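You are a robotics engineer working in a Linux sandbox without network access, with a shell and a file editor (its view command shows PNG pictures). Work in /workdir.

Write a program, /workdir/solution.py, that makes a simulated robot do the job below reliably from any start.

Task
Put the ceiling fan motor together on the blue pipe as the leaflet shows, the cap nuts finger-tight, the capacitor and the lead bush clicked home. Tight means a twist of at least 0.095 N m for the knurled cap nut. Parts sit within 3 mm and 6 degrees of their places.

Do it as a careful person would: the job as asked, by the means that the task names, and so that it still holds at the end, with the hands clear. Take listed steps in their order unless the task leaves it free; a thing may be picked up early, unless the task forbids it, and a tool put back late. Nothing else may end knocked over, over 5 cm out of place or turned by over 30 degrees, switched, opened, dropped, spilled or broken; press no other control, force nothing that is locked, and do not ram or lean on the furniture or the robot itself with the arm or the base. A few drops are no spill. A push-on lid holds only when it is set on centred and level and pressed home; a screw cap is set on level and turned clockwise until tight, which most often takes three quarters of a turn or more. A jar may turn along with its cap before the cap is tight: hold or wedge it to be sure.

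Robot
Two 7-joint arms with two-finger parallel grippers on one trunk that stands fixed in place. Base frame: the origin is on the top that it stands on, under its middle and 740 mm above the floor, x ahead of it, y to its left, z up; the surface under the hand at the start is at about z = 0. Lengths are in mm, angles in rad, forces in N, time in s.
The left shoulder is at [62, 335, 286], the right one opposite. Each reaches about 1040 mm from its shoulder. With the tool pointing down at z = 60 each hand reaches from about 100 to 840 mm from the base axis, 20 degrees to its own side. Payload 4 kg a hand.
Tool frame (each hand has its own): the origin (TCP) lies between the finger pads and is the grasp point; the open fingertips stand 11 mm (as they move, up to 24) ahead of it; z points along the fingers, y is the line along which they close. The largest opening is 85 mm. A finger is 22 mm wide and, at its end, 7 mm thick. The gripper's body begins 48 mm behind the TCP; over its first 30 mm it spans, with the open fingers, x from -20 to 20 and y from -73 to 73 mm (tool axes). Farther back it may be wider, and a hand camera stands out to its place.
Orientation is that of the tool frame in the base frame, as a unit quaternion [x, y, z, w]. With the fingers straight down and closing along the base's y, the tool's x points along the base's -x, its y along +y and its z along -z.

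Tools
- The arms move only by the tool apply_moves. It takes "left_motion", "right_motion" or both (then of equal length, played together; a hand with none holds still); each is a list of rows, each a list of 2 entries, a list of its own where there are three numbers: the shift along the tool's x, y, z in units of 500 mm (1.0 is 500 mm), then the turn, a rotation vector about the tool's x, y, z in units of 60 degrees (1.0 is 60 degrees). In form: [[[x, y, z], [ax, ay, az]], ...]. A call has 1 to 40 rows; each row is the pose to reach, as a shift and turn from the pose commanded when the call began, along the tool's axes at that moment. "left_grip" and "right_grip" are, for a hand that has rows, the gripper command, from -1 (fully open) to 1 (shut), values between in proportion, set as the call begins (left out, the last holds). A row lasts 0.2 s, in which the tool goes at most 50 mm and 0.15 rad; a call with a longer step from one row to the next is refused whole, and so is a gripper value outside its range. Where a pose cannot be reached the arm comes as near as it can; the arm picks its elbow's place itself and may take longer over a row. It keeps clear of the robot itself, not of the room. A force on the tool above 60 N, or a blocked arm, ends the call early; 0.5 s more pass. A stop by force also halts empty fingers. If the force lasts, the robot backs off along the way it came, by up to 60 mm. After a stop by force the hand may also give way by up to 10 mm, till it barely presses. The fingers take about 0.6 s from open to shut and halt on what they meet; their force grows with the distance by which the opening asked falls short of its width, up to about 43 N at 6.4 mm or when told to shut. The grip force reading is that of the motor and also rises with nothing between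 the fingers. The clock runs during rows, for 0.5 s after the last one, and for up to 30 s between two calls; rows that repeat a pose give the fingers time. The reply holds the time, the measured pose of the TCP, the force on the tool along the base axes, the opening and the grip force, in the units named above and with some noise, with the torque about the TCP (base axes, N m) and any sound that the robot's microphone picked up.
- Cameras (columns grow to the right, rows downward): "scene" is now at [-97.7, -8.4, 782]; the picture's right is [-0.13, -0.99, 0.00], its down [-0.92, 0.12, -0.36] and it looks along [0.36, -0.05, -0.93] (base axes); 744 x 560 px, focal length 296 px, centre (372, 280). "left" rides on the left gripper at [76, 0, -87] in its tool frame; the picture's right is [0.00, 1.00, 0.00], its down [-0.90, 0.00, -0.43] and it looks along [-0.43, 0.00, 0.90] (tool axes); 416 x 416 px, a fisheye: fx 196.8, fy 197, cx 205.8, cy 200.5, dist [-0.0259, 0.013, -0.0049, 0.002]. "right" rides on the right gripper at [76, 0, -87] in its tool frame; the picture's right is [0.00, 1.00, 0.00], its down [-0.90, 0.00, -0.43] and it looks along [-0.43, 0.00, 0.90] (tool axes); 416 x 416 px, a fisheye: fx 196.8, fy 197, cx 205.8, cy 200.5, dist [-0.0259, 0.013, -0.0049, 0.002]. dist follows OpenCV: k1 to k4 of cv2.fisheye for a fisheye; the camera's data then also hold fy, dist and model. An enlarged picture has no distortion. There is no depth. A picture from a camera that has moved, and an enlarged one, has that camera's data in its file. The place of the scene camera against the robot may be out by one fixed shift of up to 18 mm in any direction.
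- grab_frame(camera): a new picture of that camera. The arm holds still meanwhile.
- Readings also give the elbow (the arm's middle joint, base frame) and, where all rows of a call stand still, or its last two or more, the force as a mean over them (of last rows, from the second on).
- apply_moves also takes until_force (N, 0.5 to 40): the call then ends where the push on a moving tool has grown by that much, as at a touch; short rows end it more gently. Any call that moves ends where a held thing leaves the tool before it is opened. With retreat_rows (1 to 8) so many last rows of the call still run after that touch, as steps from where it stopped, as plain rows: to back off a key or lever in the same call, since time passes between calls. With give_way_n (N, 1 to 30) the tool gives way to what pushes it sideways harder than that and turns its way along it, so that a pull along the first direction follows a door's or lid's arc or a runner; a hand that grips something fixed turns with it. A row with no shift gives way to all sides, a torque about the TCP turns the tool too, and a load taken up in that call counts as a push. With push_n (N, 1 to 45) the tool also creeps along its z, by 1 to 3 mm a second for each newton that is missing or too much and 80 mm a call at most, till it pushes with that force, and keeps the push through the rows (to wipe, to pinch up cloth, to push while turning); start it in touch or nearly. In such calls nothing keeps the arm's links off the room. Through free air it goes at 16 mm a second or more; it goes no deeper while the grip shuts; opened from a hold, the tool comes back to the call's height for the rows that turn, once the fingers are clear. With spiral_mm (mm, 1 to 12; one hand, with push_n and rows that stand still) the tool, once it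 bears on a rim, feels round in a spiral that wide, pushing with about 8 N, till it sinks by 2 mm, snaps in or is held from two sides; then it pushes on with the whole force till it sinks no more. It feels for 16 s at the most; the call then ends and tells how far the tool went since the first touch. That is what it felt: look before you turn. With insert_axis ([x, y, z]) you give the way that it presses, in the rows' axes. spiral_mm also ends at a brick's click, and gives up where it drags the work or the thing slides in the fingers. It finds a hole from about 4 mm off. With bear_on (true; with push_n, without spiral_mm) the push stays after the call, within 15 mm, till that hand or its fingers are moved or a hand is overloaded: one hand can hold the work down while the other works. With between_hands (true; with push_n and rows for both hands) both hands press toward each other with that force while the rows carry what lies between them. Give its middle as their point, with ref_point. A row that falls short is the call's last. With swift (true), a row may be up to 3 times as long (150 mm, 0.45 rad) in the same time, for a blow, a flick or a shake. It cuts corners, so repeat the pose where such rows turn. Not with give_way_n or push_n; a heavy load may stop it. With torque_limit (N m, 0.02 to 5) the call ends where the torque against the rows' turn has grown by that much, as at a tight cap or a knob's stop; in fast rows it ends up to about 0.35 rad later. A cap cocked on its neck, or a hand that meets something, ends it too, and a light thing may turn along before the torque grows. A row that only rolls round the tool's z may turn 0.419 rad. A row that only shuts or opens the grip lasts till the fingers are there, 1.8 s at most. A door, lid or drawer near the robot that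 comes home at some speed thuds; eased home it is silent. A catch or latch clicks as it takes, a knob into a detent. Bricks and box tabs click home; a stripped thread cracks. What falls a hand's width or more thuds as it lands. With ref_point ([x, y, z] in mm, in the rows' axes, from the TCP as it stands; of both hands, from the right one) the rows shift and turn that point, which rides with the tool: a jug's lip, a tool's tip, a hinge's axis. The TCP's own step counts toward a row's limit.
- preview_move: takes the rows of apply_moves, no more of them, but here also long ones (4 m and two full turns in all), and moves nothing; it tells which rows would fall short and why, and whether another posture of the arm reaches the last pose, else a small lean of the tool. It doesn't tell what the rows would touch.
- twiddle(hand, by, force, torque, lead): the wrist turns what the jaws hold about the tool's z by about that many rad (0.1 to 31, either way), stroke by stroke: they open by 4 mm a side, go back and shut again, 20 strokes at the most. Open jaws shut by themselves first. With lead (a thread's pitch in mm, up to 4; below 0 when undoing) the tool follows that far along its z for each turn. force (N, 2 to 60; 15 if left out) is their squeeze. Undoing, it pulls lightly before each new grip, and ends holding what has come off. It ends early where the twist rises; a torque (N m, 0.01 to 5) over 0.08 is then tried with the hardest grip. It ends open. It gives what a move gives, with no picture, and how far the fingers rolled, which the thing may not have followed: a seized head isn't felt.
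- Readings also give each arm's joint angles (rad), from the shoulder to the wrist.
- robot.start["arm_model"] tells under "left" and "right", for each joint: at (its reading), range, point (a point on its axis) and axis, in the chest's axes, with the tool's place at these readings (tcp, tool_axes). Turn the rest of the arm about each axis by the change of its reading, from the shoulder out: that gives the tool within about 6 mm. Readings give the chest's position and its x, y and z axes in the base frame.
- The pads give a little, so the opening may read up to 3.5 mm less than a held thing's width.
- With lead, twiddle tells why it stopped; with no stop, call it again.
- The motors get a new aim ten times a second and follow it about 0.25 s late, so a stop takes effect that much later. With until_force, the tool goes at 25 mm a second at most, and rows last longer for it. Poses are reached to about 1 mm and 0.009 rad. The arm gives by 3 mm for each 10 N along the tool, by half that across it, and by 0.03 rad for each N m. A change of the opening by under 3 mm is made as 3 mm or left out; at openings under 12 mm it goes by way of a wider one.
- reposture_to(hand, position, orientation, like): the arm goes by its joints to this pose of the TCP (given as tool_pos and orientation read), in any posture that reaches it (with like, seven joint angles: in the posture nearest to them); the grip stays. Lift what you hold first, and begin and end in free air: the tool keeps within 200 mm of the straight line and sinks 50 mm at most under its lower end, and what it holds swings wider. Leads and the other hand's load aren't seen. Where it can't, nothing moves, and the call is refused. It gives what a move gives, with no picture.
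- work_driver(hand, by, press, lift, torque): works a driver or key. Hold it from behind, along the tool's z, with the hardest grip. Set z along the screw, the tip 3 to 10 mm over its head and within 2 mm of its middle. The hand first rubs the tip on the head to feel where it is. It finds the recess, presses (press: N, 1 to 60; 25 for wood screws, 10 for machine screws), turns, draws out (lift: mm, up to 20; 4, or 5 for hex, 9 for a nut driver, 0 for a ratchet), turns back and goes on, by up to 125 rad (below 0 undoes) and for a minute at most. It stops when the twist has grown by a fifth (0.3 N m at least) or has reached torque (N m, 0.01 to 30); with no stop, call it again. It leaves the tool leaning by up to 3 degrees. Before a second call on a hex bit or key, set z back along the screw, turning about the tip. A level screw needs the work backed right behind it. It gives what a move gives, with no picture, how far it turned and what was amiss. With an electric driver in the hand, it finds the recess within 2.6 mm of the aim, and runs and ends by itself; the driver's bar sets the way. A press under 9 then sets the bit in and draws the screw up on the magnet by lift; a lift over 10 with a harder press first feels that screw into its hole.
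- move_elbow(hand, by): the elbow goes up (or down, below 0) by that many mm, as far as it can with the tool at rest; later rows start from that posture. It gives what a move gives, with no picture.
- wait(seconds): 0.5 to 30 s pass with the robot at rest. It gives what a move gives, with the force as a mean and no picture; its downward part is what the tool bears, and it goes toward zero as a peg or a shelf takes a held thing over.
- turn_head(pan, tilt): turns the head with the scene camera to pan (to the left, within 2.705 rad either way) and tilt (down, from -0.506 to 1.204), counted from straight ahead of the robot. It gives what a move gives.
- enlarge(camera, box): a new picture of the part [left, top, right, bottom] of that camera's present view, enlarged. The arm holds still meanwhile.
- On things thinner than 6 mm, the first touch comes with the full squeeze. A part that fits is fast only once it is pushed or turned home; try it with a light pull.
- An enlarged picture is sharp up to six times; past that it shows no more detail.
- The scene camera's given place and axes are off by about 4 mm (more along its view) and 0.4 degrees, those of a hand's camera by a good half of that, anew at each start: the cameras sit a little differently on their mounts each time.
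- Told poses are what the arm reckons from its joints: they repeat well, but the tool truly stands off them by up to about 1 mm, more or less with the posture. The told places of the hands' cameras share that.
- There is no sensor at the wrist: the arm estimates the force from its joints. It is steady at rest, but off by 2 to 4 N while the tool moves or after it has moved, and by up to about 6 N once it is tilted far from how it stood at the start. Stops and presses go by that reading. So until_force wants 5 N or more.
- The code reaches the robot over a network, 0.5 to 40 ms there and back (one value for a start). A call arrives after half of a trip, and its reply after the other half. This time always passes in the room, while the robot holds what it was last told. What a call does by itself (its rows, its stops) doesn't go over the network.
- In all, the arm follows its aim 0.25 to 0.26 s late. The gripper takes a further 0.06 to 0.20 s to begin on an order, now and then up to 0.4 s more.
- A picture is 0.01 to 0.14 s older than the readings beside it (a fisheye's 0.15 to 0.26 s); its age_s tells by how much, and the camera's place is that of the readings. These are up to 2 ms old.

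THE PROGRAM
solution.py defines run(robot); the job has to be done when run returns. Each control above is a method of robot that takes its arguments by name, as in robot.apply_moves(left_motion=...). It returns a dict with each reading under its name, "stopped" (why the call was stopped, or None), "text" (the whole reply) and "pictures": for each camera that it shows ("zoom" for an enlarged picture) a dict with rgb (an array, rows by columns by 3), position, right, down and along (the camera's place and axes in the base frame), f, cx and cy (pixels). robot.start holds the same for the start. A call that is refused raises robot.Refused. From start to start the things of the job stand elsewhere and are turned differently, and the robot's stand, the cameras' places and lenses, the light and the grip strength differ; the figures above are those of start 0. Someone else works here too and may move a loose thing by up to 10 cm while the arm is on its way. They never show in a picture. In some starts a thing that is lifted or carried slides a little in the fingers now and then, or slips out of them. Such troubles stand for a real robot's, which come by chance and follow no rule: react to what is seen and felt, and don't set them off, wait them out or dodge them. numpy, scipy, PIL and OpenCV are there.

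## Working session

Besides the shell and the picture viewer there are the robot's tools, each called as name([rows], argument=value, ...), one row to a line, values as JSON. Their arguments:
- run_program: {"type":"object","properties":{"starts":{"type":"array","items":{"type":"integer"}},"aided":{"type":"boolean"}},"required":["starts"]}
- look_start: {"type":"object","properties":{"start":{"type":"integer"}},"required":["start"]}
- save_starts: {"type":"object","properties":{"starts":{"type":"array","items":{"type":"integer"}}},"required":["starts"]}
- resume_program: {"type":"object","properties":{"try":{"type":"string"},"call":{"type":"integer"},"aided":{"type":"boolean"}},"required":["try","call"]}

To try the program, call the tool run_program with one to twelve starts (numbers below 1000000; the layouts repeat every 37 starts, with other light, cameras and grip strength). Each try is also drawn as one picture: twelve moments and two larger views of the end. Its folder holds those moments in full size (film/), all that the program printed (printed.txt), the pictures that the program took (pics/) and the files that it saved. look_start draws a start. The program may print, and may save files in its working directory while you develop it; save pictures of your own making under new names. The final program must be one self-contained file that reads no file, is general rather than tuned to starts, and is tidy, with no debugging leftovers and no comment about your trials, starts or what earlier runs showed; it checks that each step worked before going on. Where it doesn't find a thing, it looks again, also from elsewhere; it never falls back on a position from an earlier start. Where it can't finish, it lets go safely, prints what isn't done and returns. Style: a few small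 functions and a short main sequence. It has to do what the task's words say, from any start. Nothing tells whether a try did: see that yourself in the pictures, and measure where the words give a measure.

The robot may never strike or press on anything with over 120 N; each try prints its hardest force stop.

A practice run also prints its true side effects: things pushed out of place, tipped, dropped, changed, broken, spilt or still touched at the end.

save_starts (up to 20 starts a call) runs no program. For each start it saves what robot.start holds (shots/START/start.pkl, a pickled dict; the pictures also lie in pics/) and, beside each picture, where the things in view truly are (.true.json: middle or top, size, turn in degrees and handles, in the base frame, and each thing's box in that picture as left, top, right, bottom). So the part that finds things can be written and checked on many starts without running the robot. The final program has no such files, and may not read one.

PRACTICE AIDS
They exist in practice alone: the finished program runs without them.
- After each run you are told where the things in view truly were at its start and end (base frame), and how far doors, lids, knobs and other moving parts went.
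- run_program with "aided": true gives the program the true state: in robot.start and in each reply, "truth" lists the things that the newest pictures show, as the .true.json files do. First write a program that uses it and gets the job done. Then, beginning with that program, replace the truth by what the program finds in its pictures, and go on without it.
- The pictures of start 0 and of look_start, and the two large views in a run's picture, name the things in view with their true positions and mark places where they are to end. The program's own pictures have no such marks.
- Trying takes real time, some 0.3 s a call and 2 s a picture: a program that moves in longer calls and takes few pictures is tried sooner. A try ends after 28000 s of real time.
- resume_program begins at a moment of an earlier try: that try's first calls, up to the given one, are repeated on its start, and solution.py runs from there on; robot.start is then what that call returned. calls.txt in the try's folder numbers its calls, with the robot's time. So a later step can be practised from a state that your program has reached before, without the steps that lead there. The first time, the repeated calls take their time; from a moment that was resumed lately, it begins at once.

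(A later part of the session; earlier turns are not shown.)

```bash
cd /workdir; sed -n 1,290p src/g_shop.py
```

```text
# ---------------------------------------------------------------- getting about

def porch(arm):
    return shift(330, 330 * arm.left, 340) @ pointing(0)


def route_room(bench, arm, poses):
    """The least room that the hand and its load have when going by the joints through these poses."""
    joints = [arm.joints_for(pose) for pose in poses]
    if any(q is None for q in joints):
        return -np.inf
    passed = [arm.pose_for(a + (b - a) * t) for a, b in zip(joints, joints[1:]) for t in np.linspace(0, 1, 25)]
    balls = np.vstack([hand_balls(passed, arm.gap)] + ([load_balls(passed, arm.load)] if arm.load else []))
    return min(bench.room(balls, bench.loose).min(), (balls[:, 2] - balls[:, 3]).min() - 40)


def go(bench, arm, pose):
    """Takes a hand to a pose in free air, by a way round where the direct one is tight."""
    if alike(arm.pose, pose, 40, .2):
        return arm.move(pose)
    withdraw(arm, [])
    middle = shift(330, 120 * arm.left, 340) @ pointing(-.66 * arm.left)
    above, ahead = [shift(z=90) @ arm.pose, shift(z=90) @ pose], [arm.swung(arm.pose, 0), arm.swung(pose, 0)]
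    routes = [[], above[:1], above[1:], [middle], [porch(arm)], ahead[:1], ahead[1:], above, [above[0], middle, above[1]],
              [ahead[0], middle], [middle, ahead[1]]]
    best = cheapest(enumerate(routes), lambda route, _: 10 * max(0, 20 - route_room(bench, arm, [arm.pose, *route, pose])))
    for point in (best or []) + [pose]:
        arm.jump(point)


def withdraw(arm, poses):
    """Backs out through these poses and up to travelling height, also where a move ends early."""
    for pose in poses + [None]:
        for _ in range(2):
            goal = lifted(arm.pose, arm.load) if pose is None else pose
            if not alike(arm.pose, goal, 6, .06):
                arm.call('apply_moves', **arm.rows(arm.line(goal, 40 if pose is None else 20) + [goal]))


def park(bench, arm):
    """Takes a hand up, out of the way of the other one and of the head's view."""
    if not arm.parked:
        go(bench, arm, porch(arm)) if bench else arm.jump(porch(arm))
        arm.jump(shift(550, 330 * arm.left, 620) @ pointing(0, 1.3))
        arm.parked = True


def viewpoint(bench, arms, points, shunned=None):
    """An arm and a pose that aim its camera at the first point and show the others, well away from a shunned place."""
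    options = []
    for arm, yaw, lean in product(arms, FULL_TURN[::2], (0, -.35, .245, .7)):
        tool = shift(z=CLEAR + 25) @ pointing(yaw, lean)
        eye, sight = arm.camera(tool)['position'], tool[:3, :3] @ (-.25, 0, 1)
        pose = shift(*(points[0] - eye - sight * (points[0, 2] - eye[2]) / sight[2])) @ tool
        if shunned is None or length(arm.camera(pose)['position'] - shunned) > 100:
            options.append((6 * lean ** 2, (arm, pose)))

    def further_cost(option, limit):
        arm, pose = option
        cost, eye = path_cost(bench, arm, [pose], OPEN, bench.loose), arm.camera(pose)['position']
        return cost + (cost < limit and 16 * np.mean([bench.hidden(eye, point, bench.loose) for point in points]))

    return cheapest(options, further_cost)


def round_about(point, radius):
    return point + raised(np.vstack([(0, 0), ring(radius, count=6)]), 0)


# ---------------------------------------------------------------- measuring and fitting one part

def check_hold(arm):
    """Looks how the load sits in the fingers, since it may have slid."""
    load, kind = arm.load, arm.load.kind
    sunk = [shift(*arm.pose[2, :3] * -depth) @ load.pose for depth in np.arange(0, min(25, kind.height - kind.grip), 3)]
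    view = arm.look(np.vstack([outline(arm.camera(arm.pose), arm.pose @ pose, kind.edges)[0] for pose in sunk]))
    pivot, rim = shift(*carry(load.pose, (kind.grip + 5) * UP)), raised(ring(kind.solids[0][3]), 0)

    def measure(pose, spread=(.7, .2, .3, .005, .015, .02), reach=2.5):
        def slid(x):
            return pivot @ shift(*x[:3]) @ turn(*x[3:5]) @ inv(pivot) @ pose @ turn(z=x[5])

        x, quality = fit(lambda x: [(view, arm.pose @ slid(x), kind.edges)], spread, reach)
        return quality, length(carry(slid(x), rim) - carry(load.pose, rim)).max(), slid(x)

    quality, moved, pose = measure(load.pose)
    if quality < .6 or moved > 1.5:
        others = [measure(load.pose, (4, .3, 4, .005, .08, .08), 6), *map(measure, sunk[1:])]
        quality, moved, pose = max((quality + .1 * (moved < 1.5), moved, pose), *others, key=lambda result: result[0])
    if quality > .25 and moved > .8:
        load.pose = pose


def aimed_seat(bench, arm, step, seat):
    """The seat, corrected by a close look at the step's guide."""
    edges, height = step.guide
    expected = bench.site @ shift(z=height)
    found, quality = refine([arm.look_at(expected, edges)], expected, edges, (1.5, 1.5, .2, 0, 0, .03))
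    return found @ inv(expected) @ seat if quality > .2 else seat


def lower(arm, step, seat):
    """Lowers the load to its seat, and feels round for the way in if it comes to rest too high."""
    def tool(foot):
        return at_height(seat, foot) @ inv(arm.load.pose)

    arm.heard_snap, highest = False, step.held + step.slack
    arm.move(tool(step.entry + 25))
    arm.move(tool(step.entry + 4))
    arm.feel(tool(step.held - 2.5))
    if arm.foot() > highest:
        check_hold(arm)
    for _ in range(2):
        if arm.foot() > highest:
            arm.spiral()
            if arm.foot() > step.held:
                arm.feel(shift(z=step.held - 2.5 - arm.foot()) @ arm.pose)
    if arm.foot() > highest or not arm.holds(arm.load.kind):
        raise Failed('it did not go down into its place')


def click(bench, arm, step):
    """Presses the load home, and turns the clip back if that has swung it round."""
    for force in 12, 20, 30:
        if not arm.heard_snap:
            arm.feel(shift(z=-16) @ arm.pose, force, 1)
    if not arm.heard_snap and arm.foot() > step.home + .8:
        raise Failed('it did not click')
    x, y, _ = at(inv(bench.site) @ arm.pose @ arm.load.pose)
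    if step.name == 'capacitor' and abs(y) > 1.2:
        arm.move(bench.site @ turn(z=-np.arctan2(y, x)) @ inv(bench.site) @ arm.pose)


def screw(arm, step):
    """Runs a nut down until it is tight; takes it off again if it binds early or never."""
    for _ in range(5):
        stopped = arm.call('twiddle', hand=arm.side, by=25, force=15, torque=.15, lead=.8)
        if stopped:
            break
    if stopped and 'torque' in stopped and arm.foot() < step.home + 2.5:
        return
    for _ in range(4):
        arm.call('twiddle', hand=arm.side, by=-25, force=30, lead=-.8)
        arm.grip(0)
        arm.feel(shift(z=step.entry + 8 - arm.foot()) @ arm.pose)
        if arm.foot() > step.entry + 6:
            break
    raise Failed('it did not run down tight')


def is_seated(arm, thing):
    edges = thing.kind.edges
    found, quality = refine([arm.look_at(thing.pose, edges)], thing.pose, edges, (1, 1, 1.5, 0, 0, .03))
    return quality > .2 and alike(found, thing.pose, 3, .09)


# ---------------------------------------------------------------- the fitter

GRASP_SPREAD = {'stator': (1, 1, 1, .015, .015, 0), 'housing': (1, 1, 1, .01, .01, 0), 'capacitor': (2, 2, 1, 0, 0, 0)}


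class Fitter:
    def __init__(self, robot):
        self.robot, self.arms = robot, [Arm(robot, 'left'), Arm(robot, 'right')]
        self.head_error, self.bench = np.zeros(3), None
        self.tried = []     # tool poses that were used in vain in this step
        self.chances = 0    # how often the part may still be offered to its seat as it is held

    def holder(self):
        return next((arm for arm in self.arms if arm.load), None)

    def at_work(self):
        """The arm that is not parked."""
        return self.arms[self.arms[0].parked]

    def doubt(self, pose):
        return 25 * sum(alike(pose, tried, 50, .6) for tried in self.tried)

    def travel(self, arm, pose):
        for other in self.arms:
            if other is not arm:
                park(self.bench, other)
        if arm.parked:
            arm.jump(porch(arm))
        go(self.bench, arm, pose)

    # ------------------------------------------------------------ finding things

    def head_view(self, points):
        pixels = project(self.head, points)
        box = np.clip([pixels.min(0), pixels.max(0)], 0, self.head['rgb'].shape[1::-1]).ravel()
        view = self.robot.enlarge(camera='scene', box=box.tolist())['pictures']['zoom']
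        return dict(view, position=view['position'] + self.head_error)

    def table_plan(self):
        for arm in self.arms:
            park(self.bench, arm)
        self.robot.turn_head(pan=0, tilt=1.204)
        self.head = self.robot.grab_frame(camera='scene')['pictures']['scene']
        tiles = [self.head_view(raised(middle + patch((-265, 265), (-255, 255)), 0))
                 for middle in patch((110, 620), (-440, 40, 520))]
        return Plan(tiles + [dict(self.head, position=self.head['position'] + self.head_error)], (-200, -750), (1000, 800))

    def survey(self):
        self.bench.start_over(self.table_plan())

    def prepare(self):
        """Finds the housing, learns from it how the three cameras sit, and then finds the parts."""
        self.bench = Bench(self.table_plan())
        housing = self.bench.housing
        view = self.head_view(carry(housing.pose, raised(ring(100), housing.kind.level)))
        from_head = refine([view], housing.pose, housing.kind.edges, (6, 6, 12, 0, 0, 0), 4)[0]
        for arm in self.arms:
            self.calibrate(arm)
        self.head_error += at(self.bench.housing.pose) - at(from_head)
        self.survey()

    def calibrate(self, arm):
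        """Looks at the empty housing from four sides: that gives its place and the error of the hand's camera."""
        pose, kind, views = self.bench.housing.pose, KINDS['housing'], []
        away = at(pose) - arm.shoulder
        for twist, back, height in (-2.36, 0, 215), (-.79, 70, 200), (.79, 0, 135), (2.36, 0, 215):
            tool = shift(*at(pose)[:2], height) @ pointing(np.arctan2(away[1], away[0]) + twist) @ shift(x=-back)
            if arm.joints_for(tool) is not None:
                self.travel(arm, tool)
                views.append(arm.look(carry(pose, raised(ring(90 if views else 120), kind.level))))
            if len(views) == 1:
                for _, found in Plan(views, at(pose)[:2] - 200, at(pose)[:2] + 200).find(HOUSING_ON_PIPE)[:1]:
                    pose = at_height(found, ON_PIPE) @ turn(z=heading(pose))
        if len(views) > 2:
            x, quality = fit(lambda x: [(corrected(view, x[:6]), shift(*x[6:]) @ pose, kind.edges) for view in views],
                             (2, 2, 2, .004, .004, .004, 4, 4), 6)
            if quality < .3:
                raise Failed('the housing does not look as it should')
            arm.lens_error += x[:6]
            views = [corrected(view, x[:6]) for view in views]
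            pose = turned_to_studs(views, shift(*x[6:]) @ pose, STEEL, 59)
            self.bench.set_site(refine(views, pose, STUD_ENDS, (0, 0, 0, 0, 0, .02), 2)[0])

    def look_around(self, arm, xy):
        arm.grip(OPEN)
        self.bench.update(Plan([arm.look(raised(xy + ring(150), 0))], xy - 190, xy + 190))

    def look_into(self, points):
        """Looks round the first of these points, from where most of them can be seen."""
        choice = viewpoint(self.bench, self.arms, points)
        if choice:
            self.travel(*choice)
            self.look_around(choice[0], points[0, :2])
            self.bench.mark_seen(choice[0].camera(choice[0].pose)['position'], points[0, :2])

    def search(self, names):
        """Looks into the places that no camera has seen, until parts of all these names are known."""
        for _ in range(12):
            if self.bench.lacks(names) and len(self.bench.unseen):
                places = self.bench.hiding_place()
                self.bench.unseen = self.bench.unseen[length(self.bench.unseen - places[0]) > 20]
                try:
                    self.look_into(raised(places, 5))
                except Failed as trouble:
                    print(f'searching: {trouble}')

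    def study(self, arm, thing):
        """Finds what a plan does not show: how a big part leans, and where it has its studs or holes."""
        if thing.name not in ('housing', 'cover', 'leaning stator'):
            return
        points = carry(thing.pose, np.vstack([raised(ring(95), thing.kind.level), raised(ring(45), thing.kind.height)]))
        views = [arm.look(points)]
        if thing.name == 'cover':
            pose = refine(views, thing.pose, thing.kind.edges[:1], (3, 3, 0, 0, 0, 0), 5)[0]
            thing.pose = turned_to_studs(views, pose, -RED, 2)
            return
        choice = viewpoint(self.bench, [arm], round_about(at(thing.pose) + 70 * UP, 10), views[0]['position'])
        if choice:
            self.travel(*choice)
            views.append(arm.look(points))
        if thing.name == 'housing':
            pose = refine(views, thing.pose, thing.kind.edges, (6, 6, 6, .06, .06, 0), 8)[0]
            thing.pose = turned_to_studs(views, pose, STEEL, 59)
        else:
            thing.name = 'stator'
            thing.pose = refine(views, tilted_stator(views, thing.pose), thing.kind.edges, (2, 2, 2, .03, .03, 0), 4)[0]

    # ------------------------------------------------------------ planning

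    def plan_fit(self, arm, load, step):
        """The seat, turned as suits the arm best, or None if the load cannot be fitted as it is held."""
        if step.aside or load.name != step.name or -load.pose[2, 2] < np.cos(load.kind.lean):
            return None
        seats = [step.seat(self.bench.site, yaw) for yaw in step.yaws]
```

```bash
cd /workdir; sed -n 290,530p src/g_shop.py; cat dev/hooks.py; cat dev/lib.py; cat /tmp/v.py; cat dev/fake.py
```

```text
        seats = [step.seat(self.bench.site, yaw) for yaw in step.yaws]
        options = [(self.doubt(seat @ inv(load.pose)), seat) for seat in seats]
        return cheapest(options, lambda seat, _: path_cost(
            self.bench, arm, way_to_fit(seat, step, load), load.kind.width + SPARE, self.bench.loose))

    def plan_grasp(self, step):
        """The best way to take a part for this step, or None."""
        def further_cost(grasp, limit):
            arm, others, path = grasp.arm, self.bench.others(grasp.thing), way_to_pick(grasp)
            cost = path_cost(self.bench, arm, path, grasp.gap, others)
            if cost < limit:
                eye = arm.camera(path[1])['position']
                cost += min(30, crowding(self.bench, load_balls(between(path)[1:], grasp.load), others))
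                cost += 3 * sum(self.bench.hidden(eye, point, others) for point in grasp.thing.rims()[:12:3])
            return cost + 12 * (cost < limit and (not grasp.firm or self.plan_fit(arm, grasp.load, step) is None))

        things = [thing for thing in self.bench.loose
                  if step.takes(thing) and sum(apart(thing.pose, tried) < 30 for tried in self.tried) < 5]
        return cheapest([(cost + 20 * (1 - thing.score) + self.doubt(part.pose @ grip), Grasp(arm, thing, part, grip, firm))
                         for thing in things for cost, part, grip, firm in ways_to_hold(thing) for arm in self.arms],
                        further_cost)

    def sight(self, step):
        """Finds a part for the step, looks at it and its neighbours from above and plans the grasp."""
        looked = None
        for _ in range(6):
            grasp = self.plan_grasp(step)
            if not grasp and not step.aside:
                self.search([step.name] * (1 + self.bench.count(step.name)))
                grasp = self.plan_grasp(step)
            if not grasp:
                break
            if looked is not None and apart(grasp.thing.pose, looked) < 60:
                self.study(self.at_work(), grasp.thing)
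                return self.plan_grasp(step) or grasp
            looked = grasp.thing.pose
            self.tried.append(grasp.pose)
            self.travel(grasp.arm, way_to_pick(grasp)[-1])
            self.tried.pop()
            self.look_around(grasp.arm, at(looked)[:2])
        raise Missing(f'no {step.name} was found where it can be taken')

    # ------------------------------------------------------------ handling

    def pick(self, step):
        grasp = self.sight(step)
        arm, part, kind, path = grasp.arm, grasp.part, grasp.part.kind, way_to_pick(grasp)
        self.tried.append(grasp.pose)
        self.travel(arm, path[2])
        if not arm.can_follow(path[1::-1]):
            raise Failed('the arm cannot get there')
        arm.grip(grasp.gap)
        try:
            arm.move(path[1])
            if kind.edges:
                view = arm.look_at(part.pose, kind.edges)
                part.pose, quality = refine([view], part.pose, kind.edges, GRASP_SPREAD.get(part.name, (2, 2, .1, 0, 0, .03)))
                if quality < .3:
                    raise Failed('it is not there as expected')
            arm.move(grasp.pose @ shift(z=-50))
            arm.feel(grasp.pose, 8, 4)
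            if not alike(arm.pose, grasp.pose, 2.5, .03):
                raise Failed('the fingers met something')
            arm.grip(0)
            if not arm.holds(kind):
                arm.grip(grasp.gap)
                raise Failed('the fingers did not get it')
            self.take_over(grasp)
        finally:
            withdraw(arm, [arm.pose @ shift(z=-60)] if arm.load else path[1:2])
        if not arm.holds(kind):
            raise Failed('it slipped out')

    def take_over(self, grasp):
        """Notes the part as held, centred by the closing pads, and the place under it as not yet seen."""
        pose = inv(grasp.arm.pose) @ grasp.part.pose
        grasp.arm.load = Thing(grasp.part.name, shift(y=-(inv(grasp.arm.pose) @ grasp.pose)[1, 3]) @ pose)
        self.bench.loose.remove(grasp.thing)
        if grasp.thing.kind.radius > 50:
            self.bench.unseen = np.vstack([self.bench.unseen, at(grasp.thing.pose)[:2] + patch(*[range(-40, 41, 10)] * 2)])
        self.tried.pop()
        self.chances = 3 * grasp.firm

    def set_down(self, arm):
        """Stands the load on a free place where both hands can take it from straight above."""
        load, options = arm.load, []
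        for cost, xy in self.bench.free_spots(load.kind.radius):
            awkward = sum(a.joints_for(shift(*xy, z) @ pointing(0)) is None for a in self.arms for z in (25, 275))
            yaws = [heading(self.bench.site)] if load.name == 'housing' else FULL_TURN
            poses = [shift(*xy) @ turn(z=yaw) @ inv(load.pose) for yaw in yaws]
            options += [(cost + 5 * awkward + self.doubt(pose), pose) for pose in poses]
        pose = cheapest(options, lambda pose, _: path_cost(
            self.bench, arm, [pose, lifted(pose, load)], load.kind.width + SPARE, self.bench.loose))
        if pose is None:
            raise Failed('there is no place to set it down')
        self.tried.append(pose)
        self.travel(arm, lifted(pose, load))
        if not arm.can_follow([pose]):
            raise Failed('the arm cannot get there')
        try:
            arm.move(shift(z=30) @ pose)
            arm.feel(shift(z=-5) @ pose, 6)
            if arm.foot() > 6 and load.kind.edges:
                check_hold(arm)
            if arm.foot() > 6 or not arm.holds(load.kind):
                raise Failed('it did not get down to the table')
            standing = arm.pose @ load.pose
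            arm.grip(load.kind.width + SPARE + 6)
            arm.load = None
            self.bench.loose.append(Thing(load.name, shift(*at(standing)[:2]) @ turn(z=heading(standing))))
            self.tried.pop()
        finally:
            withdraw(arm, [])

    def put(self, arm, step, seat):
        path = way_to_fit(seat, step, arm.load)
        self.tried.append(seat @ inv(arm.load.pose))
        self.chances -= 1
        self.travel(arm, path[3])
        try:
            arm.move(path[2])
            check_hold(arm)
            aimed = aimed_seat(self.bench, arm, step, seat)
            lower(arm, step, aimed)
            if step.finish == 'click':
                click(self.bench, arm, step)
            if step.finish == 'screw':
                screw(arm, step)
            arm.grip(arm.load.kind.width + SPARE)
            arm.load, fitted = None, Thing(step.name, shift(*at(aimed) - at(seat)) @ seat)
            withdraw(arm, [shift(z=50) @ arm.pose])
        finally:
            withdraw(arm, [])
        self.confirm(arm, fitted)

    def confirm(self, arm, fitted):
        """Looks whether the part sits in its place, from other sides too if it does not seem to."""
        for _ in range(3):
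            if is_seated(arm, fitted):
                return self.bench.fixed.append(fitted)
            top = round_about(carry(fitted.pose, (fitted.kind.level + 8) * UP), 10)
            self.travel(*viewpoint(self.bench, [arm], top, arm.camera(arm.pose)['position']) or (arm, arm.pose))
        self.survey()
        raise Failed('it is not to be seen in its place')

    def recover(self):
        arm = self.holder()
        if arm:
            arm.call('wait', seconds=1)
            if not arm.holds(arm.load.kind):
                arm.load = None
                self.survey()

    # ------------------------------------------------------------ the job

    def handle(self, step):
        """Takes a part for the step and fits it, setting it down for a better grip where that is needed."""
        self.tried = []
        for _ in range(16):
            arm = self.holder()
            try:
                if not arm:
                    self.pick(step)
                elif self.chances and (seat := self.plan_fit(arm, arm.load, step)) is not None:
                    return self.put(arm, step, seat)
                elif step.aside:
                    return self.set_down(arm)
                else:
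                    self.set_down(arm)
            except Missing:
                raise
            except Failed as trouble:
                print(f'{step.name}: {trouble}')
                self.recover()
        raise Failed(f'the {step.name} could not be put in its place')

    def put_aside(self, thing):
        try:
            self.handle(Step(thing.part, aside=thing))
        except Missing as trouble:
            print(trouble)

    def install(self, step):
        """Carries out a step; where its part cannot be had, looks anew and then clears away what may be in the way."""
        cleared = []
        for again in False, True, True:
            try:
                return self.handle(step)
            except Missing as trouble:
                print(trouble)
                self.survey()
                for thing in [t for t in self.bench.in_the_way(step.name) if again and t.part not in cleared][:1]:
                    cleared.append(thing.part)
                    self.put_aside(thing)
        self.handle(step)

    def take_stock(self):
        """Makes sure of the small parts before the housing is filled, since some may lie in the pipe under it."""
        self.search(SMALL_PARTS)
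        if self.bench.lacks(SMALL_PARTS):
            self.empty_pipe()

    def empty_pipe(self):
        """Lifts the housing off, takes out what lies in the pipe and puts the housing back."""
        bench = self.bench
        bench.loose.append(replace(bench.fixed.pop()))
        self.put_aside(bench.housing)
        for _ in range(6):
            self.look_into(round_about(at(bench.site) + 5 * UP, 53))
            inside = [thing for thing in bench.loose if thing.kind.width and apart(thing.pose, bench.site) < 60]
            if not inside:
                break
            self.put_aside(inside[0])
        self.install(HOUSING)
        self.calibrate(self.at_work())

    def stand_clear(self):
        """Sets down what is still held and takes both hands away."""
        for arm, _ in product(self.arms, range(3)):
            try:
                if arm.load:
                    self.set_down(arm)
                park(self.bench, arm)
            except Failed as trouble:
                print(f'{arm.side} hand: {trouble}')
                self.recover()


def run(robot):
    fitter, steps = Fitter(robot), list(STEPS)
    try:
        fitter.prepare()
        fitter.take_stock()
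        while steps:
            fitter.install(steps[0])
            steps.pop(0)
    except Failed as trouble:
        print(f'Stopped, since {trouble}. Not fitted:', ', '.join(step.name for step in steps))
    fitter.stand_clear()


# ================= development hooks
import pickle, sys, time, traceback
np.set_printoptions(precision=1, suppress=True, linewidth=200)
_LOG = open('log.txt', 'w'); _FITS = []; _S = {'n': 0, 't': 0, 'truth': []}
def _log(*a): print('%4d %6.0f' % (_S['n'], _S['t']), *a, file=_LOG, flush=True)
def _p(pose): return '[%.1f %.1f %.1f | tilt %.1f yaw %.1f]' % (*at(pose), np.degrees(np.arccos(min(1, abs(pose[2, 2])))), np.degrees(heading(pose)))
class _Robot:
    def __init__(s, r): s.r = r; s.Refused = r.Refused; s.start = r.start
    def __getattr__(s, name):
        def f(**k):
            try: rep = getattr(s.r, name)(**k)
            except s.Refused as e: _log('   REFUSED', name, e, np.array(k.get('position', 0)), np.array(k.get('like', 0))); raise
            _S['n'] += 1; _S['t'] = rep.get('time', _S['t'])
            for v in (rep.get('pictures') or {}).values(): v['id'] = _S['n']
            side = k.get('hand') or next((a for a in ('left', 'right') if a + '_motion' in k), None)
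            extra = {a: (round(b, 2) if isinstance(b, float) else b) for a, b in k.items() if a in ('until_force', 'spiral_mm', 'left_grip', 'right_grip', 'by', 'camera')}
            if side and side + '_tool_pos' in rep:
                _log('    .', name[:5], side[0], extra or '', np.array(rep[side + '_tool_pos']), 'F', np.array(rep[side + '_ft_force']), 'gap', rep[side + '_finger_gap'], 'gf', rep[side + '_gripper_force'], rep['stopped'] or '', ('HEARD' + rep['text'].partition('heard:')[2][:40].split('\n')[0]) if 'heard:' in rep['text'] else '')
            else: _log('    .', name[:5], extra or '', rep['text'][:150] if name == 'preview_move' and 'short' in rep['text'] else '')
            if rep.get('truth') and rep.get('pictures'): _S['truth'] = rep['truth']
            return rep
        return f
def _near(pose):
    T = [t for t in _S['truth'] if 'centre' in t]
    if not T: return ''
    t = min(T, key=lambda t: length(np.array(t['centre']) - at(pose) - (0, 0, t['size'][2] / 2)))
    return 'TRUTH %s %s foot %s tilt %s yaw %s' % (t['name'][-12:], t['centre'], t['foot_top_z'][0], t['tilt'], t['yaw'])
_fit = fit
def fit(model, spread, reach):
    x, q = _fit(model, spread, reach); who = sys._getframe(1).f_code.co_name
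    if who == 'refine': who = sys._getframe(2).f_code.co_name
    a, b = model(0 * x), model(x)
    strip = lambda v: {k: w for k, w in v.items() if k != 'rgb'}
    _FITS.append(dict(who=who, q=q, x=x, step=_S.get('step'), before=[(strip(v), p, e) for v, p, e in a], after=[(strip(v), p, e) for v, p, e in b]))
    pickle.dump(_FITS, open('fits.pkl', 'wb'))
    _log('  fit', who, 'q %.2f' % q, 'x', ' '.join('%.2f' % v if s > .15 else '%.3f' % v for v, s in zip(x, spread)), _p(b[0][1]), _near(b[0][1]))
    return x, q
def _trace(cls, name, show=None):
    old = getattr(cls, name)
    def new(self, *a):
        if not show: _log(name, *(getattr(x, 'name', None) or getattr(x, 'side', None) or (x[0] if isinstance(x, np.ndarray) else '') for x in a))
        if name == 'handle': _S['step'] = a[0].name
        r = old(self, *a)
        if show: _log(name, show(self, r, *a))
        return r
    setattr(cls, name, new)
for _n in 'handle', 'look_into', 'survey', 'set_down', 'put', 'confirm', 'calibrate', 'empty_pipe': _trace(Fitter, _n)
_trace(Bench, 'set_site', lambda b, r, *a: _p(b.site))
_trace(Bench, 'update', lambda b, r, *a: '; '.join('%s %.0f,%.0f %d' % (t.name, *at(t.pose)[:2], 100 * t.score) for t in b.loose))
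_trace(Fitter, 'prepare', lambda f, r: (_p(f.bench.housing.pose), f.head_error, [a.lens_error * (1, 1, 1, 1e3, 1e3, 1e3) for a in f.arms]))
_trace(Fitter, 'sight', lambda f, g, *a: '%s %s %s tool %s' % (g.arm.side, g.part.name, _p(g.part.pose), _p(g.pose)))
_print = print
def print(*a, **k):
    _print(*a, **k)
    if 'file' not in k:
        _log('TROUBLE', *a); _S['troubles'] = _S.get('troubles', 0) + 1
        if _S['troubles'] > CAP: raise _Enough()
class _Enough(BaseException): pass
if FAST:
    for _s in STEPS:
        if _s.finish == 'screw': _s.home = 95.3
    def screw(arm, step): arm.call('twiddle', hand=arm.side, by=3, force=15, torque=.15, lead=.8)
if UPTO is not None: STEPS = STEPS[:UPTO]
_run = run
def run(robot):
    try: _run(_Robot(robot))
    except _Enough: _log('CAP')
    except Exception: _log(traceback.format_exc()); raise
    _log('END')
import glob, pickle, json, sys, time
import numpy as np
from PIL import Image, ImageDraw
for _f in sorted(glob.glob('/workdir/src/*.py')): exec(compile(open(_f).read(),_f,'exec'))
np.set_printoptions(precision=2,suppress=True,linewidth=220)
def load(path):
    c=json.load(open(path+'.json'))
    for k in('position','right','down','along'): c[k]=np.array(c[k])
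    c['rgb']=np.array(Image.open(path+'.png').convert('RGB')); return c
def overlay(view,items,size=416,text=''):
    k=size/view['rgb'].shape[1]; im=Image.fromarray((255*(view['rgb']/255)**.7).astype(np.uint8)).resize((size,int(view['rgb'].shape[0]*k)),Image.LANCZOS); d=ImageDraw.Draw(im)
    for pose,edges in items:
        for u,v in project(view,outline(view,pose,edges)[0])*k: d.ellipse([u-1,v-1,u+.5,v+.5],fill=(0,255,255))
    d.text((2,2),text,fill=(255,255,0)); return im
def sheet(ims,cols,out='/tmp/m.png'):
    w,h=max(i.width for i in ims),max(i.height for i in ims); M=Image.new('RGB',(w*cols,h*((len(ims)+cols-1)//cols)))
    for k,i in enumerate(ims): M.paste(i,(k%cols*w,k//cols*h))
    M.save(out)
NAMES={'black-sealed bearing':'black bearing','blue-sealed bearing':'blue bearing','rewound fan stator':'stator','brass spacer':'spacer','brown top cover':'cover','red fibre washer':'washer','knurled cap nut':'nut','capacitor clip':'clip','white running capacitor':'lying capacitor','black lead bush':'bush','studded rotor housing':'housing'}
import os
def pics(run): return [f[:-4] for f in sorted(glob.glob(f'/workdir/runs/{run}/pics/*.png'),key=lambda f:int(os.path.basename(f).split('_')[0])) if not os.path.basename(f).startswith('000')]
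def pic_of(run):
    """call number of the log -> picture path"""
    ids=[int(l.split()[0]) for l in open(f'/workdir/runs/{run}/log.txt') if ' . enlar' in l or ' . grab_' in l]
    return dict(zip(ids,pics(run)))
def ortho(views,low,high,level=10,k=1,gain=1.3):
    xy=np.stack(np.meshgrid(np.arange(low[0],high[0],1/k),np.arange(low[1],high[1],1/k),indexing='ij'),-1)
    pts=np.dstack([xy,np.full(xy.shape[:2],level)]); im=np.full(pts.shape,np.nan,np.float32)
    for v in views: im=np.where(np.isnan(im),colours_at(v,project(v,pts)),im)
    return Image.fromarray(np.clip(np.exp(np.nan_to_num(im))*gain,0,255).astype(np.uint8)[::-1,::-1])
def show_fits(run,pick,cols=4,size=380,out='/tmp/m.png',which='after'):
    P=pic_of(run); ims=[]
    for f in pickle.load(open(f'/workdir/runs/{run}/fits.pkl','rb')):
        for v,p,e in f[which]:
            if pick(f,v['id']): ims.append(overlay(dict(v,rgb=load(P[v['id']])['rgb']),[(p,e)],size,'%d %s %s q%.2f'%(v['id'],f['step'],f['who'],f['q'])))
    sheet(ims,cols,out); return len(ims)
exec(open('/workdir/dev/lib.py').read())
run=sys.argv[1]; P=pic_of(run); ims=[overlay(load(P[int(i)]),[],int(sys.argv[2]),i) for i in sys.argv[4:]]; sheet(ims,int(sys.argv[3]))
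exec(open('/workdir/dev/lib.py').read())
import io, contextlib, traceback
RealPlan=Plan
class Refused(Exception): pass
def truth_things(truth):
    out=[]
    for t in truth:
        n=NAMES.get(t['name']) or {'stator rest':'rest'}.get(t['name'])
        if not n: continue
        c=np.array(t['centre']); y=np.radians(t['yaw'])
        if n=='clip': p=shift(*c[:2])@turn(z=y)@shift(-19)
        elif n=='stator': n='leaning stator'; p=shift(*c[:2])
        elif n=='washer': p=shift(*c[:2])@turn(z=y)
        elif n=='housing': continue
        else: p=shift(*c[:2])@turn(z=y)
        out.append(Thing(n,p))
    W=[t for t in out if t.name=='washer']
    if W: out.append(Thing('rail',shift(*np.mean([at(w.pose) for w in W],0))@turn(z=heading(W[0].pose))))
    return out
class FakeRobot:
    Refused=Refused
    def __init__(s,start,world):
        s.st=pickle.load(open(f'/workdir/shots/{start}/start.pkl','rb')); s.world=world; s.log=[]; s.pose={}; s.gap={}; s.lens={}
        for a in 'left','right':
            p=shift(*s.st[a+'_tool_pos']); p[:3,:3]=Rotation.from_quat(s.st[a+'_orientation']).as_matrix(); s.pose[a]=p; s.gap[a]=85.
            s.lens[a]=carried_view(inv(p),s.st['pictures'][a])
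    def reply(s,stopped=None,text='',**k):
        r={'stopped':stopped,'text':text,**k}
        for a in s.pose:
            r[a+'_tool_pos']=at(s.pose[a]).copy(); r[a+'_orientation']=Rotation.from_matrix(s.pose[a][:3,:3]).as_quat(); r[a+'_finger_gap']=s.gap[a]
        return r
    def wait(s,seconds): return s.reply()
    def turn_head(s,pan,tilt): return s.reply()
    def view(s,camera): return s.st['pictures']['scene'] if camera=='scene' else carried_view(s.pose[camera],s.lens[camera])
    def grab_frame(s,camera): s.log.append('pic'); return {'pictures':{camera:s.view(camera)}}
    def enlarge(s,camera,box):
        s.log.append('pic')
        assert box[2]>box[0]+5 and box[3]>box[1]+5, box
        return {'pictures':{'zoom':s.view(camera)}}
    def reposture_to(s,hand,position,orientation,like=None):
        p=shift(*position); p[:3,:3]=Rotation.from_quat(orientation).as_matrix(); s.pose[hand]=p; s.log.append('jump'); return s.reply()
    def preview_move(s,**k): return {'text':'every row is in reach'}
    def twiddle(s,hand,by,force,lead,torque=None):
        s.pose[hand]=shift(z=-5.5)@s.pose[hand]; s.gap[hand]=20; return s.reply('the twist at the wrist rose to the torque asked for')
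    def apply_moves(s,until_force=None,push_n=None,spiral_mm=None,insert_axis=None,**k):
        a='left' if 'left_motion' in k else 'right'; rows=k[a+'_motion']; assert 1<=len(rows)<=40; s.log.append('move')
        prev=np.eye(4)
        for sh,ro in rows:
            c=shift(*np.array(sh)*500)@turn(*np.array(ro)*np.pi/3); d=inv(prev)@c; prev=c
            assert length(at(d))<=50 and length(spin(d))<=.15,(at(d),spin(d))
        s.pose[a]=s.pose[a]@c; text=''
        arm=next((x for x in s.fitter.arms if x.side==a),None)
        if until_force and arm.load:
            floor=s.step.held if apart(s.pose[a]@arm.load.pose,s.fitter.bench.site)<90 else 0
            if until_force>10: floor=s.step.home; text='heard: snap'
            foot=(s.pose[a]@arm.load.pose)[2,3]
            if foot<floor: s.pose[a]=shift(z=floor-foot)@s.pose[a]
        if a+'_grip' in k:
            assert -1<=k[a+'_grip']<=1
            s.gap[a]=(1-k[a+'_grip'])/2*85
            if s.gap[a]<1:
                near=min((t for t in s.world if t.name not in('rail','rest')),key=lambda t:apart(t.pose,s.pose[a])+100*(not t.name.endswith(s.step.name)))
                s.world.remove(near); s.gap[a]=near.kind.width-1.5
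            elif arm.load and apart(s.pose[a]@arm.load.pose,s.fitter.bench.housing.pose)>90:
                p=s.pose[a]@arm.load.pose; s.world.append(Thing(arm.load.name,shift(*at(p)[:2])))
        return s.reply(text=text)
def trial(start):
    global Plan, refine, fit, turned_to_studs, tilted_stator
    d=pickle.load(open(f'/workdir/runs/015_start{start}/data.pkl','rb')); t0=time.time()
    real=RealPlan(d['tiles']+[d['cam']],(-200,-750),(1000,800)); world=truth_things(d['truth']); rb=FakeRobot(start,world); out=[]
    world+=[Thing(n,shift(x,y)) for n,x,y in {0:[('nut',300,-41)],9:[('spacer',395,88)]}.get(start,[])]
    class FakePlan(RealPlan):
        def __init__(s,views,low,high): s.eye,s.low,s.high=views[0]['position'],np.array(low),np.array(high)
        def share(s,colour,points): return np.zeros(points.shape[:-2])
        def table(s): return real.table()
        def clearance(s,p): return real.clearance(p)
        def find(s,kind):
            if kind is LEAFLET: return real.find(kind)
            return [(.9,t.pose.copy()) for t in world if t.kind is kind and t.name!='housing' and (abs(at(t.pose)[:2]-(s.low+s.high)/2)<140).all()]
    Plan=FakePlan
    refine=lambda views,pose,*a:(pose,.9)
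    fit=lambda model,spread,reach:(model(np.zeros(len(spread))) and np.zeros(len(spread)),.9)
    turned_to_studs=lambda views,pose,*a:pose@turn(z=.1)
    tilted_stator=lambda views,pose:pose@turn(.3 if start==9 else 0)
    class F(Fitter):
        def table_plan(s):
            for arm in s.arms: park(s.bench,arm)
            s.head=d['cam']; out.append('SURVEY'); return real
        def look_into(s,p):
            super().look_into(p); a=s.at_work(); out.append('look %d,%d %s(%d,%d)'%(*p[0,:2],a.side[0],*at(a.pose)[:2]))
        def handle(s,step): rb.step=step; super().handle(step)
        def take_over(s,g):
            out.append(f'{g.arm.side[0]} pick {g.thing.name} lean {np.degrees(np.arccos(-g.pose[2,2])):.0f}'+' EDGE'*(not g.firm)+' swing %.1f'%g.arm.joints_for(g.pose)[0]); super().take_over(g)
        def set_down(s,arm): super().set_down(arm); out.append('set down %s'%at(s.bench.loose[-1].pose)[:2].round())
    f=F(rb); rb.fitter=f; lines=[]
    try:
        f.prepare(); world.append(Thing('housing',f.bench.housing.pose)); lines.append(f'== {start} prepare {time.time()-t0:.0f}s jumps {rb.log.count("jump")} unseen {len(f.bench.unseen)} '+', '.join(t.name+('' if any(w.name==t.name and apart(w.pose,t.pose)<35 for w in world) else '(FALSE %d,%d)'%tuple(at(t.pose)[:2])) for t in f.bench.loose if not any(w.name==t.name and apart(w.pose,t.pose)<35 for w in world))+' missing: '+', '.join(w.name for w in world if w.name!='housing' and not any(w.name==t.name and apart(w.pose,t.pose)<35 for t in f.bench.loose)))
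        out.clear(); t1=time.time(); f.take_stock(); lines.append(f'  stock {time.time()-t1:5.1f}s '+'; '.join(out))
        for step in STEPS:
            if not any(w.name.endswith(step.name) for w in world): lines.append('  (no %s)'%step.name); continue
            rb.step=step; t1=time.time(); out.clear(); rb.log.clear(); buf=io.StringIO()
            try:
                with contextlib.redirect_stdout(buf): f.install(step)
            finally: lines.append(f'  {step.name:14s}{time.time()-t1:5.1f}s j{rb.log.count("jump")} m{rb.log.count("move")} p{rb.log.count("pic")} '+'; '.join(out)[:200]+' '+buf.getvalue().replace('\n',' / ')[:200])
        f.stand_clear()
    except Exception: lines.append(traceback.format_exc()[-900:])
    return '\n'.join(lines)
if __name__=='__main__':
    from multiprocessing import Pool
    for l in Pool(2).imap(trial,[int(a) for a in sys.argv[1:]]): print(l,flush=True)
```

```bash
cd /workdir; ls runs/018_start1 | head; ls runs/018_start1/pics | head -5; grep -v -E '    \. |fit measure' runs/018_start1/log.txt | cut -c1-330 | head -70
```

```text
calls.txt
film
film.png
fits.pkl
log.txt
pics
printed.txt
solution.py
000_left.json
000_left.png
000_right.json
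000_right.png
000_scene.json
  16     26 set_site [374.6 94.0 0.0 | tilt 0.0 yaw -90.0]
  17     26   fit prepare q 0.86 x -2.18 7.16 -9.34 0.000 0.000 0.000 [381.8 96.2 28.7 | tilt 0.0 yaw -90.0] TRUTH rled cap nut [350.0, -4.0, 8.0] foot 0.0 tilt 0 yaw -102.0
  17     26 calibrate left
  28     60   fit calibrate q 0.90 x 1.68 0.79 -0.09 0.001 0.001 -0.004 -1.23 1.21 [384.9 95.9 38.0 | tilt 0.0 yaw -90.0] TRUTH rled cap nut [350.0, -4.0, 8.0] foot 0.0 tilt 0 yaw -102.0
  28     60   fit calibrate q 0.43 x 0.000 0.000 0.000 0.000 0.000 -0.003 [384.9 95.9 38.0 | tilt 0.0 yaw -90.0] TRUTH rled cap nut [350.0, -4.0, 8.0] foot 0.0 tilt 0 yaw -102.0
  28     60 set_site [384.9 95.9 0.0 | tilt 0.0 yaw -90.0]
  28     60 calibrate right
  41    101   fit calibrate q 0.94 x -0.20 1.39 1.09 0.004 -0.002 0.001 0.94 4.39 [385.8 95.2 38.0 | tilt 0.0 yaw -90.0] TRUTH rled cap nut [350.0, -4.0, 8.0] foot 0.0 tilt 0 yaw -102.0
  41    101   fit calibrate q 0.59 x 0.000 0.000 0.000 0.000 0.000 -0.024 [385.8 95.2 38.0 | tilt 0.0 yaw -89.9] TRUTH rled cap nut [350.0, -4.0, 8.0] foot 0.0 tilt 0 yaw -102.0
  41    101 set_site [385.8 95.2 0.0 | tilt 0.0 yaw -89.9]
  41    101 survey
  51    113 update cover 445,364 97; leaning stator 374,-151 63; rail 302,328 99; rest 413,-81 65; clip 135,-125 89; lying capacitor 527,-94 54; blue bearing 275,98 98; black bearing 522,-354 78; spacer 194,-40 70; bush 502,-31 99; nut 200,133 90; nut 225,34 90; nut 243,432 89; nut 351,-3 82; washer 303,266 99; washer 301,387 99
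  51    113 prepare ('[385.8 95.2 38.0 | tilt 0.0 yaw -89.9]', array([ 4. , -1. ,  9.3]), [array([ 1.7,  0.8, -0.1,  1.2,  0.7, -3.8]), array([-0.2,  1.4,  1.1,  3.7, -1.7,  0.8])])
  51    113 handle black bearing
  54    135 update capacitor 533,-357 66; cover 445,364 97; leaning stator 374,-151 63; rail 302,328 99; rest 413,-81 65; clip 135,-125 89; lying capacitor 527,-94 54; blue bearing 275,98 98; black bearing 522,-354 78; spacer 194,-40 70; bush 502,-31 99; nut 200,133 90; nut 225,34 90; nut 243,432 89; nut 351,-3 82; washer 303,26
  54    135 sight right black bearing [522.0 -354.0 0.0 | tilt 0.0 yaw 0.0] tool [522.0 -354.0 27.3 | tilt 0.0 yaw 150.0]
  59    147   fit pick q 1.00 x 1.95 -3.43 0.011 0.000 0.000 -0.000 [524.0 -357.4 0.0 | tilt 0.0 yaw -0.0] TRUTH aled bearing [523.0, -357.0, 5.0] foot 0.0 tilt 0 yaw -133.0
  65    157 TROUBLE black bearing: the fingers did not get it
  68    167 update capacitor 545,-402 67; cover 445,364 97; leaning stator 374,-151 63; rail 302,328 99; rest 413,-81 65; clip 135,-125 89; lying capacitor 527,-94 54; blue bearing 275,98 98; spacer 194,-40 70; bush 502,-31 99; nut 200,133 90; nut 225,34 90; nut 243,432 89; nut 351,-3 82; washer 303,266 99; washer 301,387 99; wa
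  68    167 look_into [458.7 123.5   5. ]
  70    170 update bush 502,-30 99; capacitor 545,-402 67; cover 445,364 97; leaning stator 374,-151 63; rail 302,328 99; rest 413,-81 65; clip 135,-125 89; lying capacitor 527,-94 54; blue bearing 275,98 98; spacer 194,-40 70; nut 200,133 90; nut 225,34 90; nut 243,432 89; nut 351,-3 82; washer 303,266 99; washer 301,387 99; wa
  70    170 look_into [128.7 363.5   5. ]
  72    178 update rail 299,328 76; nut 243,432 98; washer 301,386 99; washer 302,306 99; washer 302,346 99; washer 302,267 77; bush 502,-30 99; capacitor 545,-402 67; cover 445,364 97; leaning stator 374,-151 63; rest 413,-81 65; clip 135,-125 89; lying capacitor 527,-94 54; blue bearing 275,98 98; spacer 194,-40 70; nut 200,13
  72    178 look_into [418.7  23.5   5. ]
  74    182 update rest 419,-86 74; lying capacitor 527,-99 90; bush 505,-31 99; bush 423,-142 89; bush 362,-107 85; nut 353,-4 99; nut 233,34 90; rail 299,328 76; nut 243,432 98; washer 301,386 99; washer 302,306 99; washer 302,346 99; washer 302,267 77; capacitor 545,-402 67; cover 445,364 97; leaning stator 374,-151 63; clip 
  74    182 look_into [208.7 573.5   5. ]
  79    196 update nut 241,430 99; rest 419,-86 74; lying capacitor 527,-99 90; bush 505,-31 99; bush 423,-142 89; bush 362,-107 85; nut 353,-4 99; nut 233,34 90; rail 299,328 76; washer 301,386 99; washer 302,306 99; washer 302,346 99; washer 302,267 77; capacitor 545,-402 67; cover 445,364 97; leaning stator 374,-151 63; clip 
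  79    196 look_into [ 128.7 -366.5    5. ]
  81    204 update nut 241,430 99; rest 419,-86 74; lying capacitor 527,-99 90; bush 505,-31 99; bush 423,-142 89; bush 362,-107 85; nut 353,-4 99; nut 233,34 90; rail 299,328 76; washer 301,386 99; washer 302,306 99; washer 302,346 99; washer 302,267 77; capacitor 545,-402 67; cover 445,364 97; leaning stator 374,-151 63; clip 
  81    204 look_into [ 438.7 -116.5    5. ]
  83    208 update leaning stator 370,-149 65; rest 417,-86 74; lying capacitor 526,-97 96; bush 502,-31 99; nut 352,-3 97; nut 241,430 99; bush 423,-142 89; bush 362,-107 85; nut 233,34 90; rail 299,328 76; washer 301,386 99; washer 302,306 99; washer 302,346 99; washer 302,267 77; capacitor 545,-402 67; cover 445,364 97; clip 
  83    208 look_into [98.7 23.5  5. ]
  85    213 update clip 134,-125 86; blue bearing 274,98 87; spacer 194,-40 75; nut 200,132 97; nut 225,34 94; leaning stator 370,-149 65; rest 417,-86 74; lying capacitor 526,-97 96; bush 502,-31 99; nut 352,-3 97; nut 241,430 99; bush 423,-142 89; bush 362,-107 85; rail 299,328 76; washer 301,386 99; washer 302,306 99; washer 
  85    213 look_into [708.7 353.5   5. ]
  87    218 update clip 134,-125 86; blue bearing 274,98 87; spacer 194,-40 75; nut 200,132 97; nut 225,34 94; leaning stator 370,-149 65; rest 417,-86 74; lying capacitor 526,-97 96; bush 502,-31 99; nut 352,-3 97; nut 241,430 99; bush 423,-142 89; bush 362,-107 85; rail 299,328 76; washer 301,386 99; washer 302,306 99; washer 
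  87    218 look_into [ 28.7 383.5   5. ]
  89    222 update clip 134,-125 86; blue bearing 274,98 87; spacer 194,-40 75; nut 200,132 97; nut 225,34 94; leaning stator 370,-149 65; rest 417,-86 74; lying capacitor 526,-97 96; bush 502,-31 99; nut 352,-3 97; nut 241,430 99; bush 423,-142 89; bush 362,-107 85; rail 299,328 76; washer 301,386 99; washer 302,306 99; washer 
  89    222 look_into [  38.7 -386.5    5. ]
  91    231 update clip 134,-125 86; blue bearing 274,98 87; spacer 194,-40 75; nut 200,132 97; nut 225,34 94; leaning stator 370,-149 65; rest 417,-86 74; lying capacitor 526,-97 96; bush 502,-31 99; nut 352,-3 97; nut 241,430 99; bush 423,-142 89; bush 362,-107 85; rail 299,328 76; washer 301,386 99; washer 302,306 99; washer 
  91    231 TROUBLE no black bearing was found where it can be taken
  91    231 survey
 101    241 update cover 446,364 97; leaning stator 371,-151 62; rail 302,328 99; rest 413,-81 64; clip 135,-125 89; lying capacitor 527,-94 53; blue bearing 275,98 98; black bearing 534,-405 76; spacer 194,-39 68; bush 501,-31 99; nut 225,34 91; nut 200,133 90; nut 243,433 89; nut 351,-3 82; washer 303,266 99; washer 301,387 99
 101    241 handle black bearing
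 104    261 update capacitor 546,-412 65; cover 446,364 97; leaning stator 371,-151 62; rail 302,328 99; rest 413,-81 64; clip 135,-125 89; lying capacitor 527,-94 53; blue bearing 275,98 98; black bearing 534,-405 76; spacer 194,-39 68; bush 501,-31 99; nut 225,34 91; nut 200,133 90; nut 243,433 89; nut 351,-3 82; washer 303,26
 104    261 sight right black bearing [534.5 -405.0 0.0 | tilt 0.0 yaw 0.0] tool [534.5 -405.0 27.3 | tilt 0.0 yaw 150.0]
 109    275   fit pick q 0.18 x -1.71 2.60 -0.003 0.000 0.000 -0.000 [532.8 -402.4 -0.0 | tilt 0.0 yaw -0.0] TRUTH aled bearing [536.0, -408.0, 5.0] foot 0.0 tilt 0 yaw -131.0
 110    277 TROUBLE black bearing: it is not there as expected
 113    288 update capacitor 541,-411 65; cover 446,364 97; leaning stator 371,-151 62; rail 302,328 99; rest 413,-81 64; clip 135,-125 89; lying capacitor 527,-94 53; blue bearing 275,98 98; black bearing 533,-402 76; spacer 194,-39 68; bush 501,-31 99; nut 225,34 91; nut 200,133 90; nut 243,433 89; nut 351,-3 82; washer 303,26
 113    288 sight right black bearing [532.8 -402.4 -0.0 | tilt 0.0 yaw -0.0] tool [530.0 -399.6 28.9 | tilt 9.7 yaw -45.0]
 118    295   fit pick q 0.12 x 1.23 -0.79 -0.001 0.000 0.000 -0.000 [534.0 -403.2 -0.0 | tilt 0.0 yaw -0.0] TRUTH aled bearing [536.0, -408.0, 5.0] foot 0.0 tilt 0 yaw -131.0
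 119    297 TROUBLE black bearing: it is not there as expected
 122    306 update black bearing 537,-409 69; cover 446,364 97; leaning stator 371,-151 62; rail 302,328 99; rest 413,-81 64; clip 135,-125 89; lying capacitor 527,-94 53; blue bearing 275,98 98; spacer 194,-39 68; bush 501,-31 99; nut 225,34 91; nut 200,133 90; nut 243,433 89; nut 351,-3 82; washer 303,266 99; washer 301,387 99
 122    306 sight right black bearing [537.0 -409.0 0.0 | tilt 0.0 yaw 0.0] tool [537.0 -409.0 27.3 | tilt 0.0 yaw 60.0]
 127    313   fit pick q 1.00 x -0.01 0.08 0.006 0.000 0.000 -0.000 [537.0 -408.9 0.0 | tilt 0.0 yaw -0.0] TRUTH aled bearing [536.0, -408.0, 5.0] foot 0.0 tilt 0 yaw -131.0
 132    321 put right black bearing [  1.   -0.    0.  385.8]
 136    326   fit aimed_seat q 0.66 x -0.36 -0.05 -0.09 0.000 0.000 0.000 [385.7 95.6 37.9 | tilt 0.0 yaw -89.9] TRUTH aled bearing [370.0, 68.0, 127.0] foot 122.0 tilt 0 yaw -132.0
 142    339 confirm right black bearing
 143    339   fit is_seated q 1.00 x 0.05 -0.43 0.76 0.000 0.000 -0.000 [385.8 95.2 44.7 | tilt 0.0 yaw 0.1] TRUTH aled bearing [385.0, 95.0, 49.0] foot 44.0 tilt 0 yaw -133.0
 143    339 handle stator
 146    342 update leaning stator 370,-151 76; rest 417,-87 78; lying capacitor 526,-96 91; spacer 200,-40 75; bush 502,-32 99; nut 351,-4 98; cover 446,364 97; rail 302,328 99; clip 135,-125 89; blue bearing 275,98 98; nut 225,34 91; nut 200,133 90; nut 243,433 89; washer 303,266 99; washer 301,387 99; washer 302,306 99; washer
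 149    348   fit study q 0.57 x -0.20 -0.55 0.15 -0.005 0.002 0.000 [376.8 -141.5 4.2 | tilt 18.3 yaw -1.3] TRUTH d fan stator [364.0, -159.0, 59.0] foot -18.0 tilt 15 yaw -2.0
 149    348 sight right stator [376.8 -141.5 4.2 | tilt 18.3 yaw -1.3] tool [362.8 -165.6 100.0 | tilt 10.4 yaw 30.3]
 154    356   fit pick q 0.53 x -0.02 -0.02 0.07 -0.002 0.003 0.000 [376.8 -141.5 4.2 | tilt 18.1 yaw -1.3] TRUTH d fan stator [364.0, -159.0, 59.0] foot -18.0 tilt 15 yaw -2.0
 159    365 put right stator [  0.9  -0.5   0.  385.8]
 163    368   fit aimed_seat q 1.00 x 0.03 -0.30 0.01 0.000 0.000 -0.000 [385.5 95.2 44.0 | tilt 0.0 yaw -89.9] TRUTH aled bearing [385.0, 95.0, 49.0] foot 44.0 tilt 0 yaw -133.0
 169    380 confirm right stator
 170    380   fit is_seated q 0.88 x 0.01 0.36 -0.01 0.000 0.000 0.000 [385.3 95.5 45.0 | tilt 0.0 yaw 30.1] TRUTH d fan stator [385.0, 95.0, 104.0] foot 45.0 tilt 0 yaw 26.0
 170    380 handle spacer
 173    385 update clip 135,-125 80; blue bearing 274,98 95; spacer 197,-38 67; nut 200,133 99; nut 351,-4 98; nut 225,34 97; rest 417,-87 78; lying capacitor 526,-96 91; bush 502,-32 99; cover 446,364 97; rail 302,328 99; nut 243,433 89; washer 303,266 99; washer 301,387 99; washer 302,306 99; washer 302,347 99; bush 423,-142 8
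 173    385 sight right spacer [197.1 -38.0 0.0 | tilt 0.0 yaw 0.0] tool [197.1 -38.0 26.0 | tilt 0.0 yaw 60.0]
```

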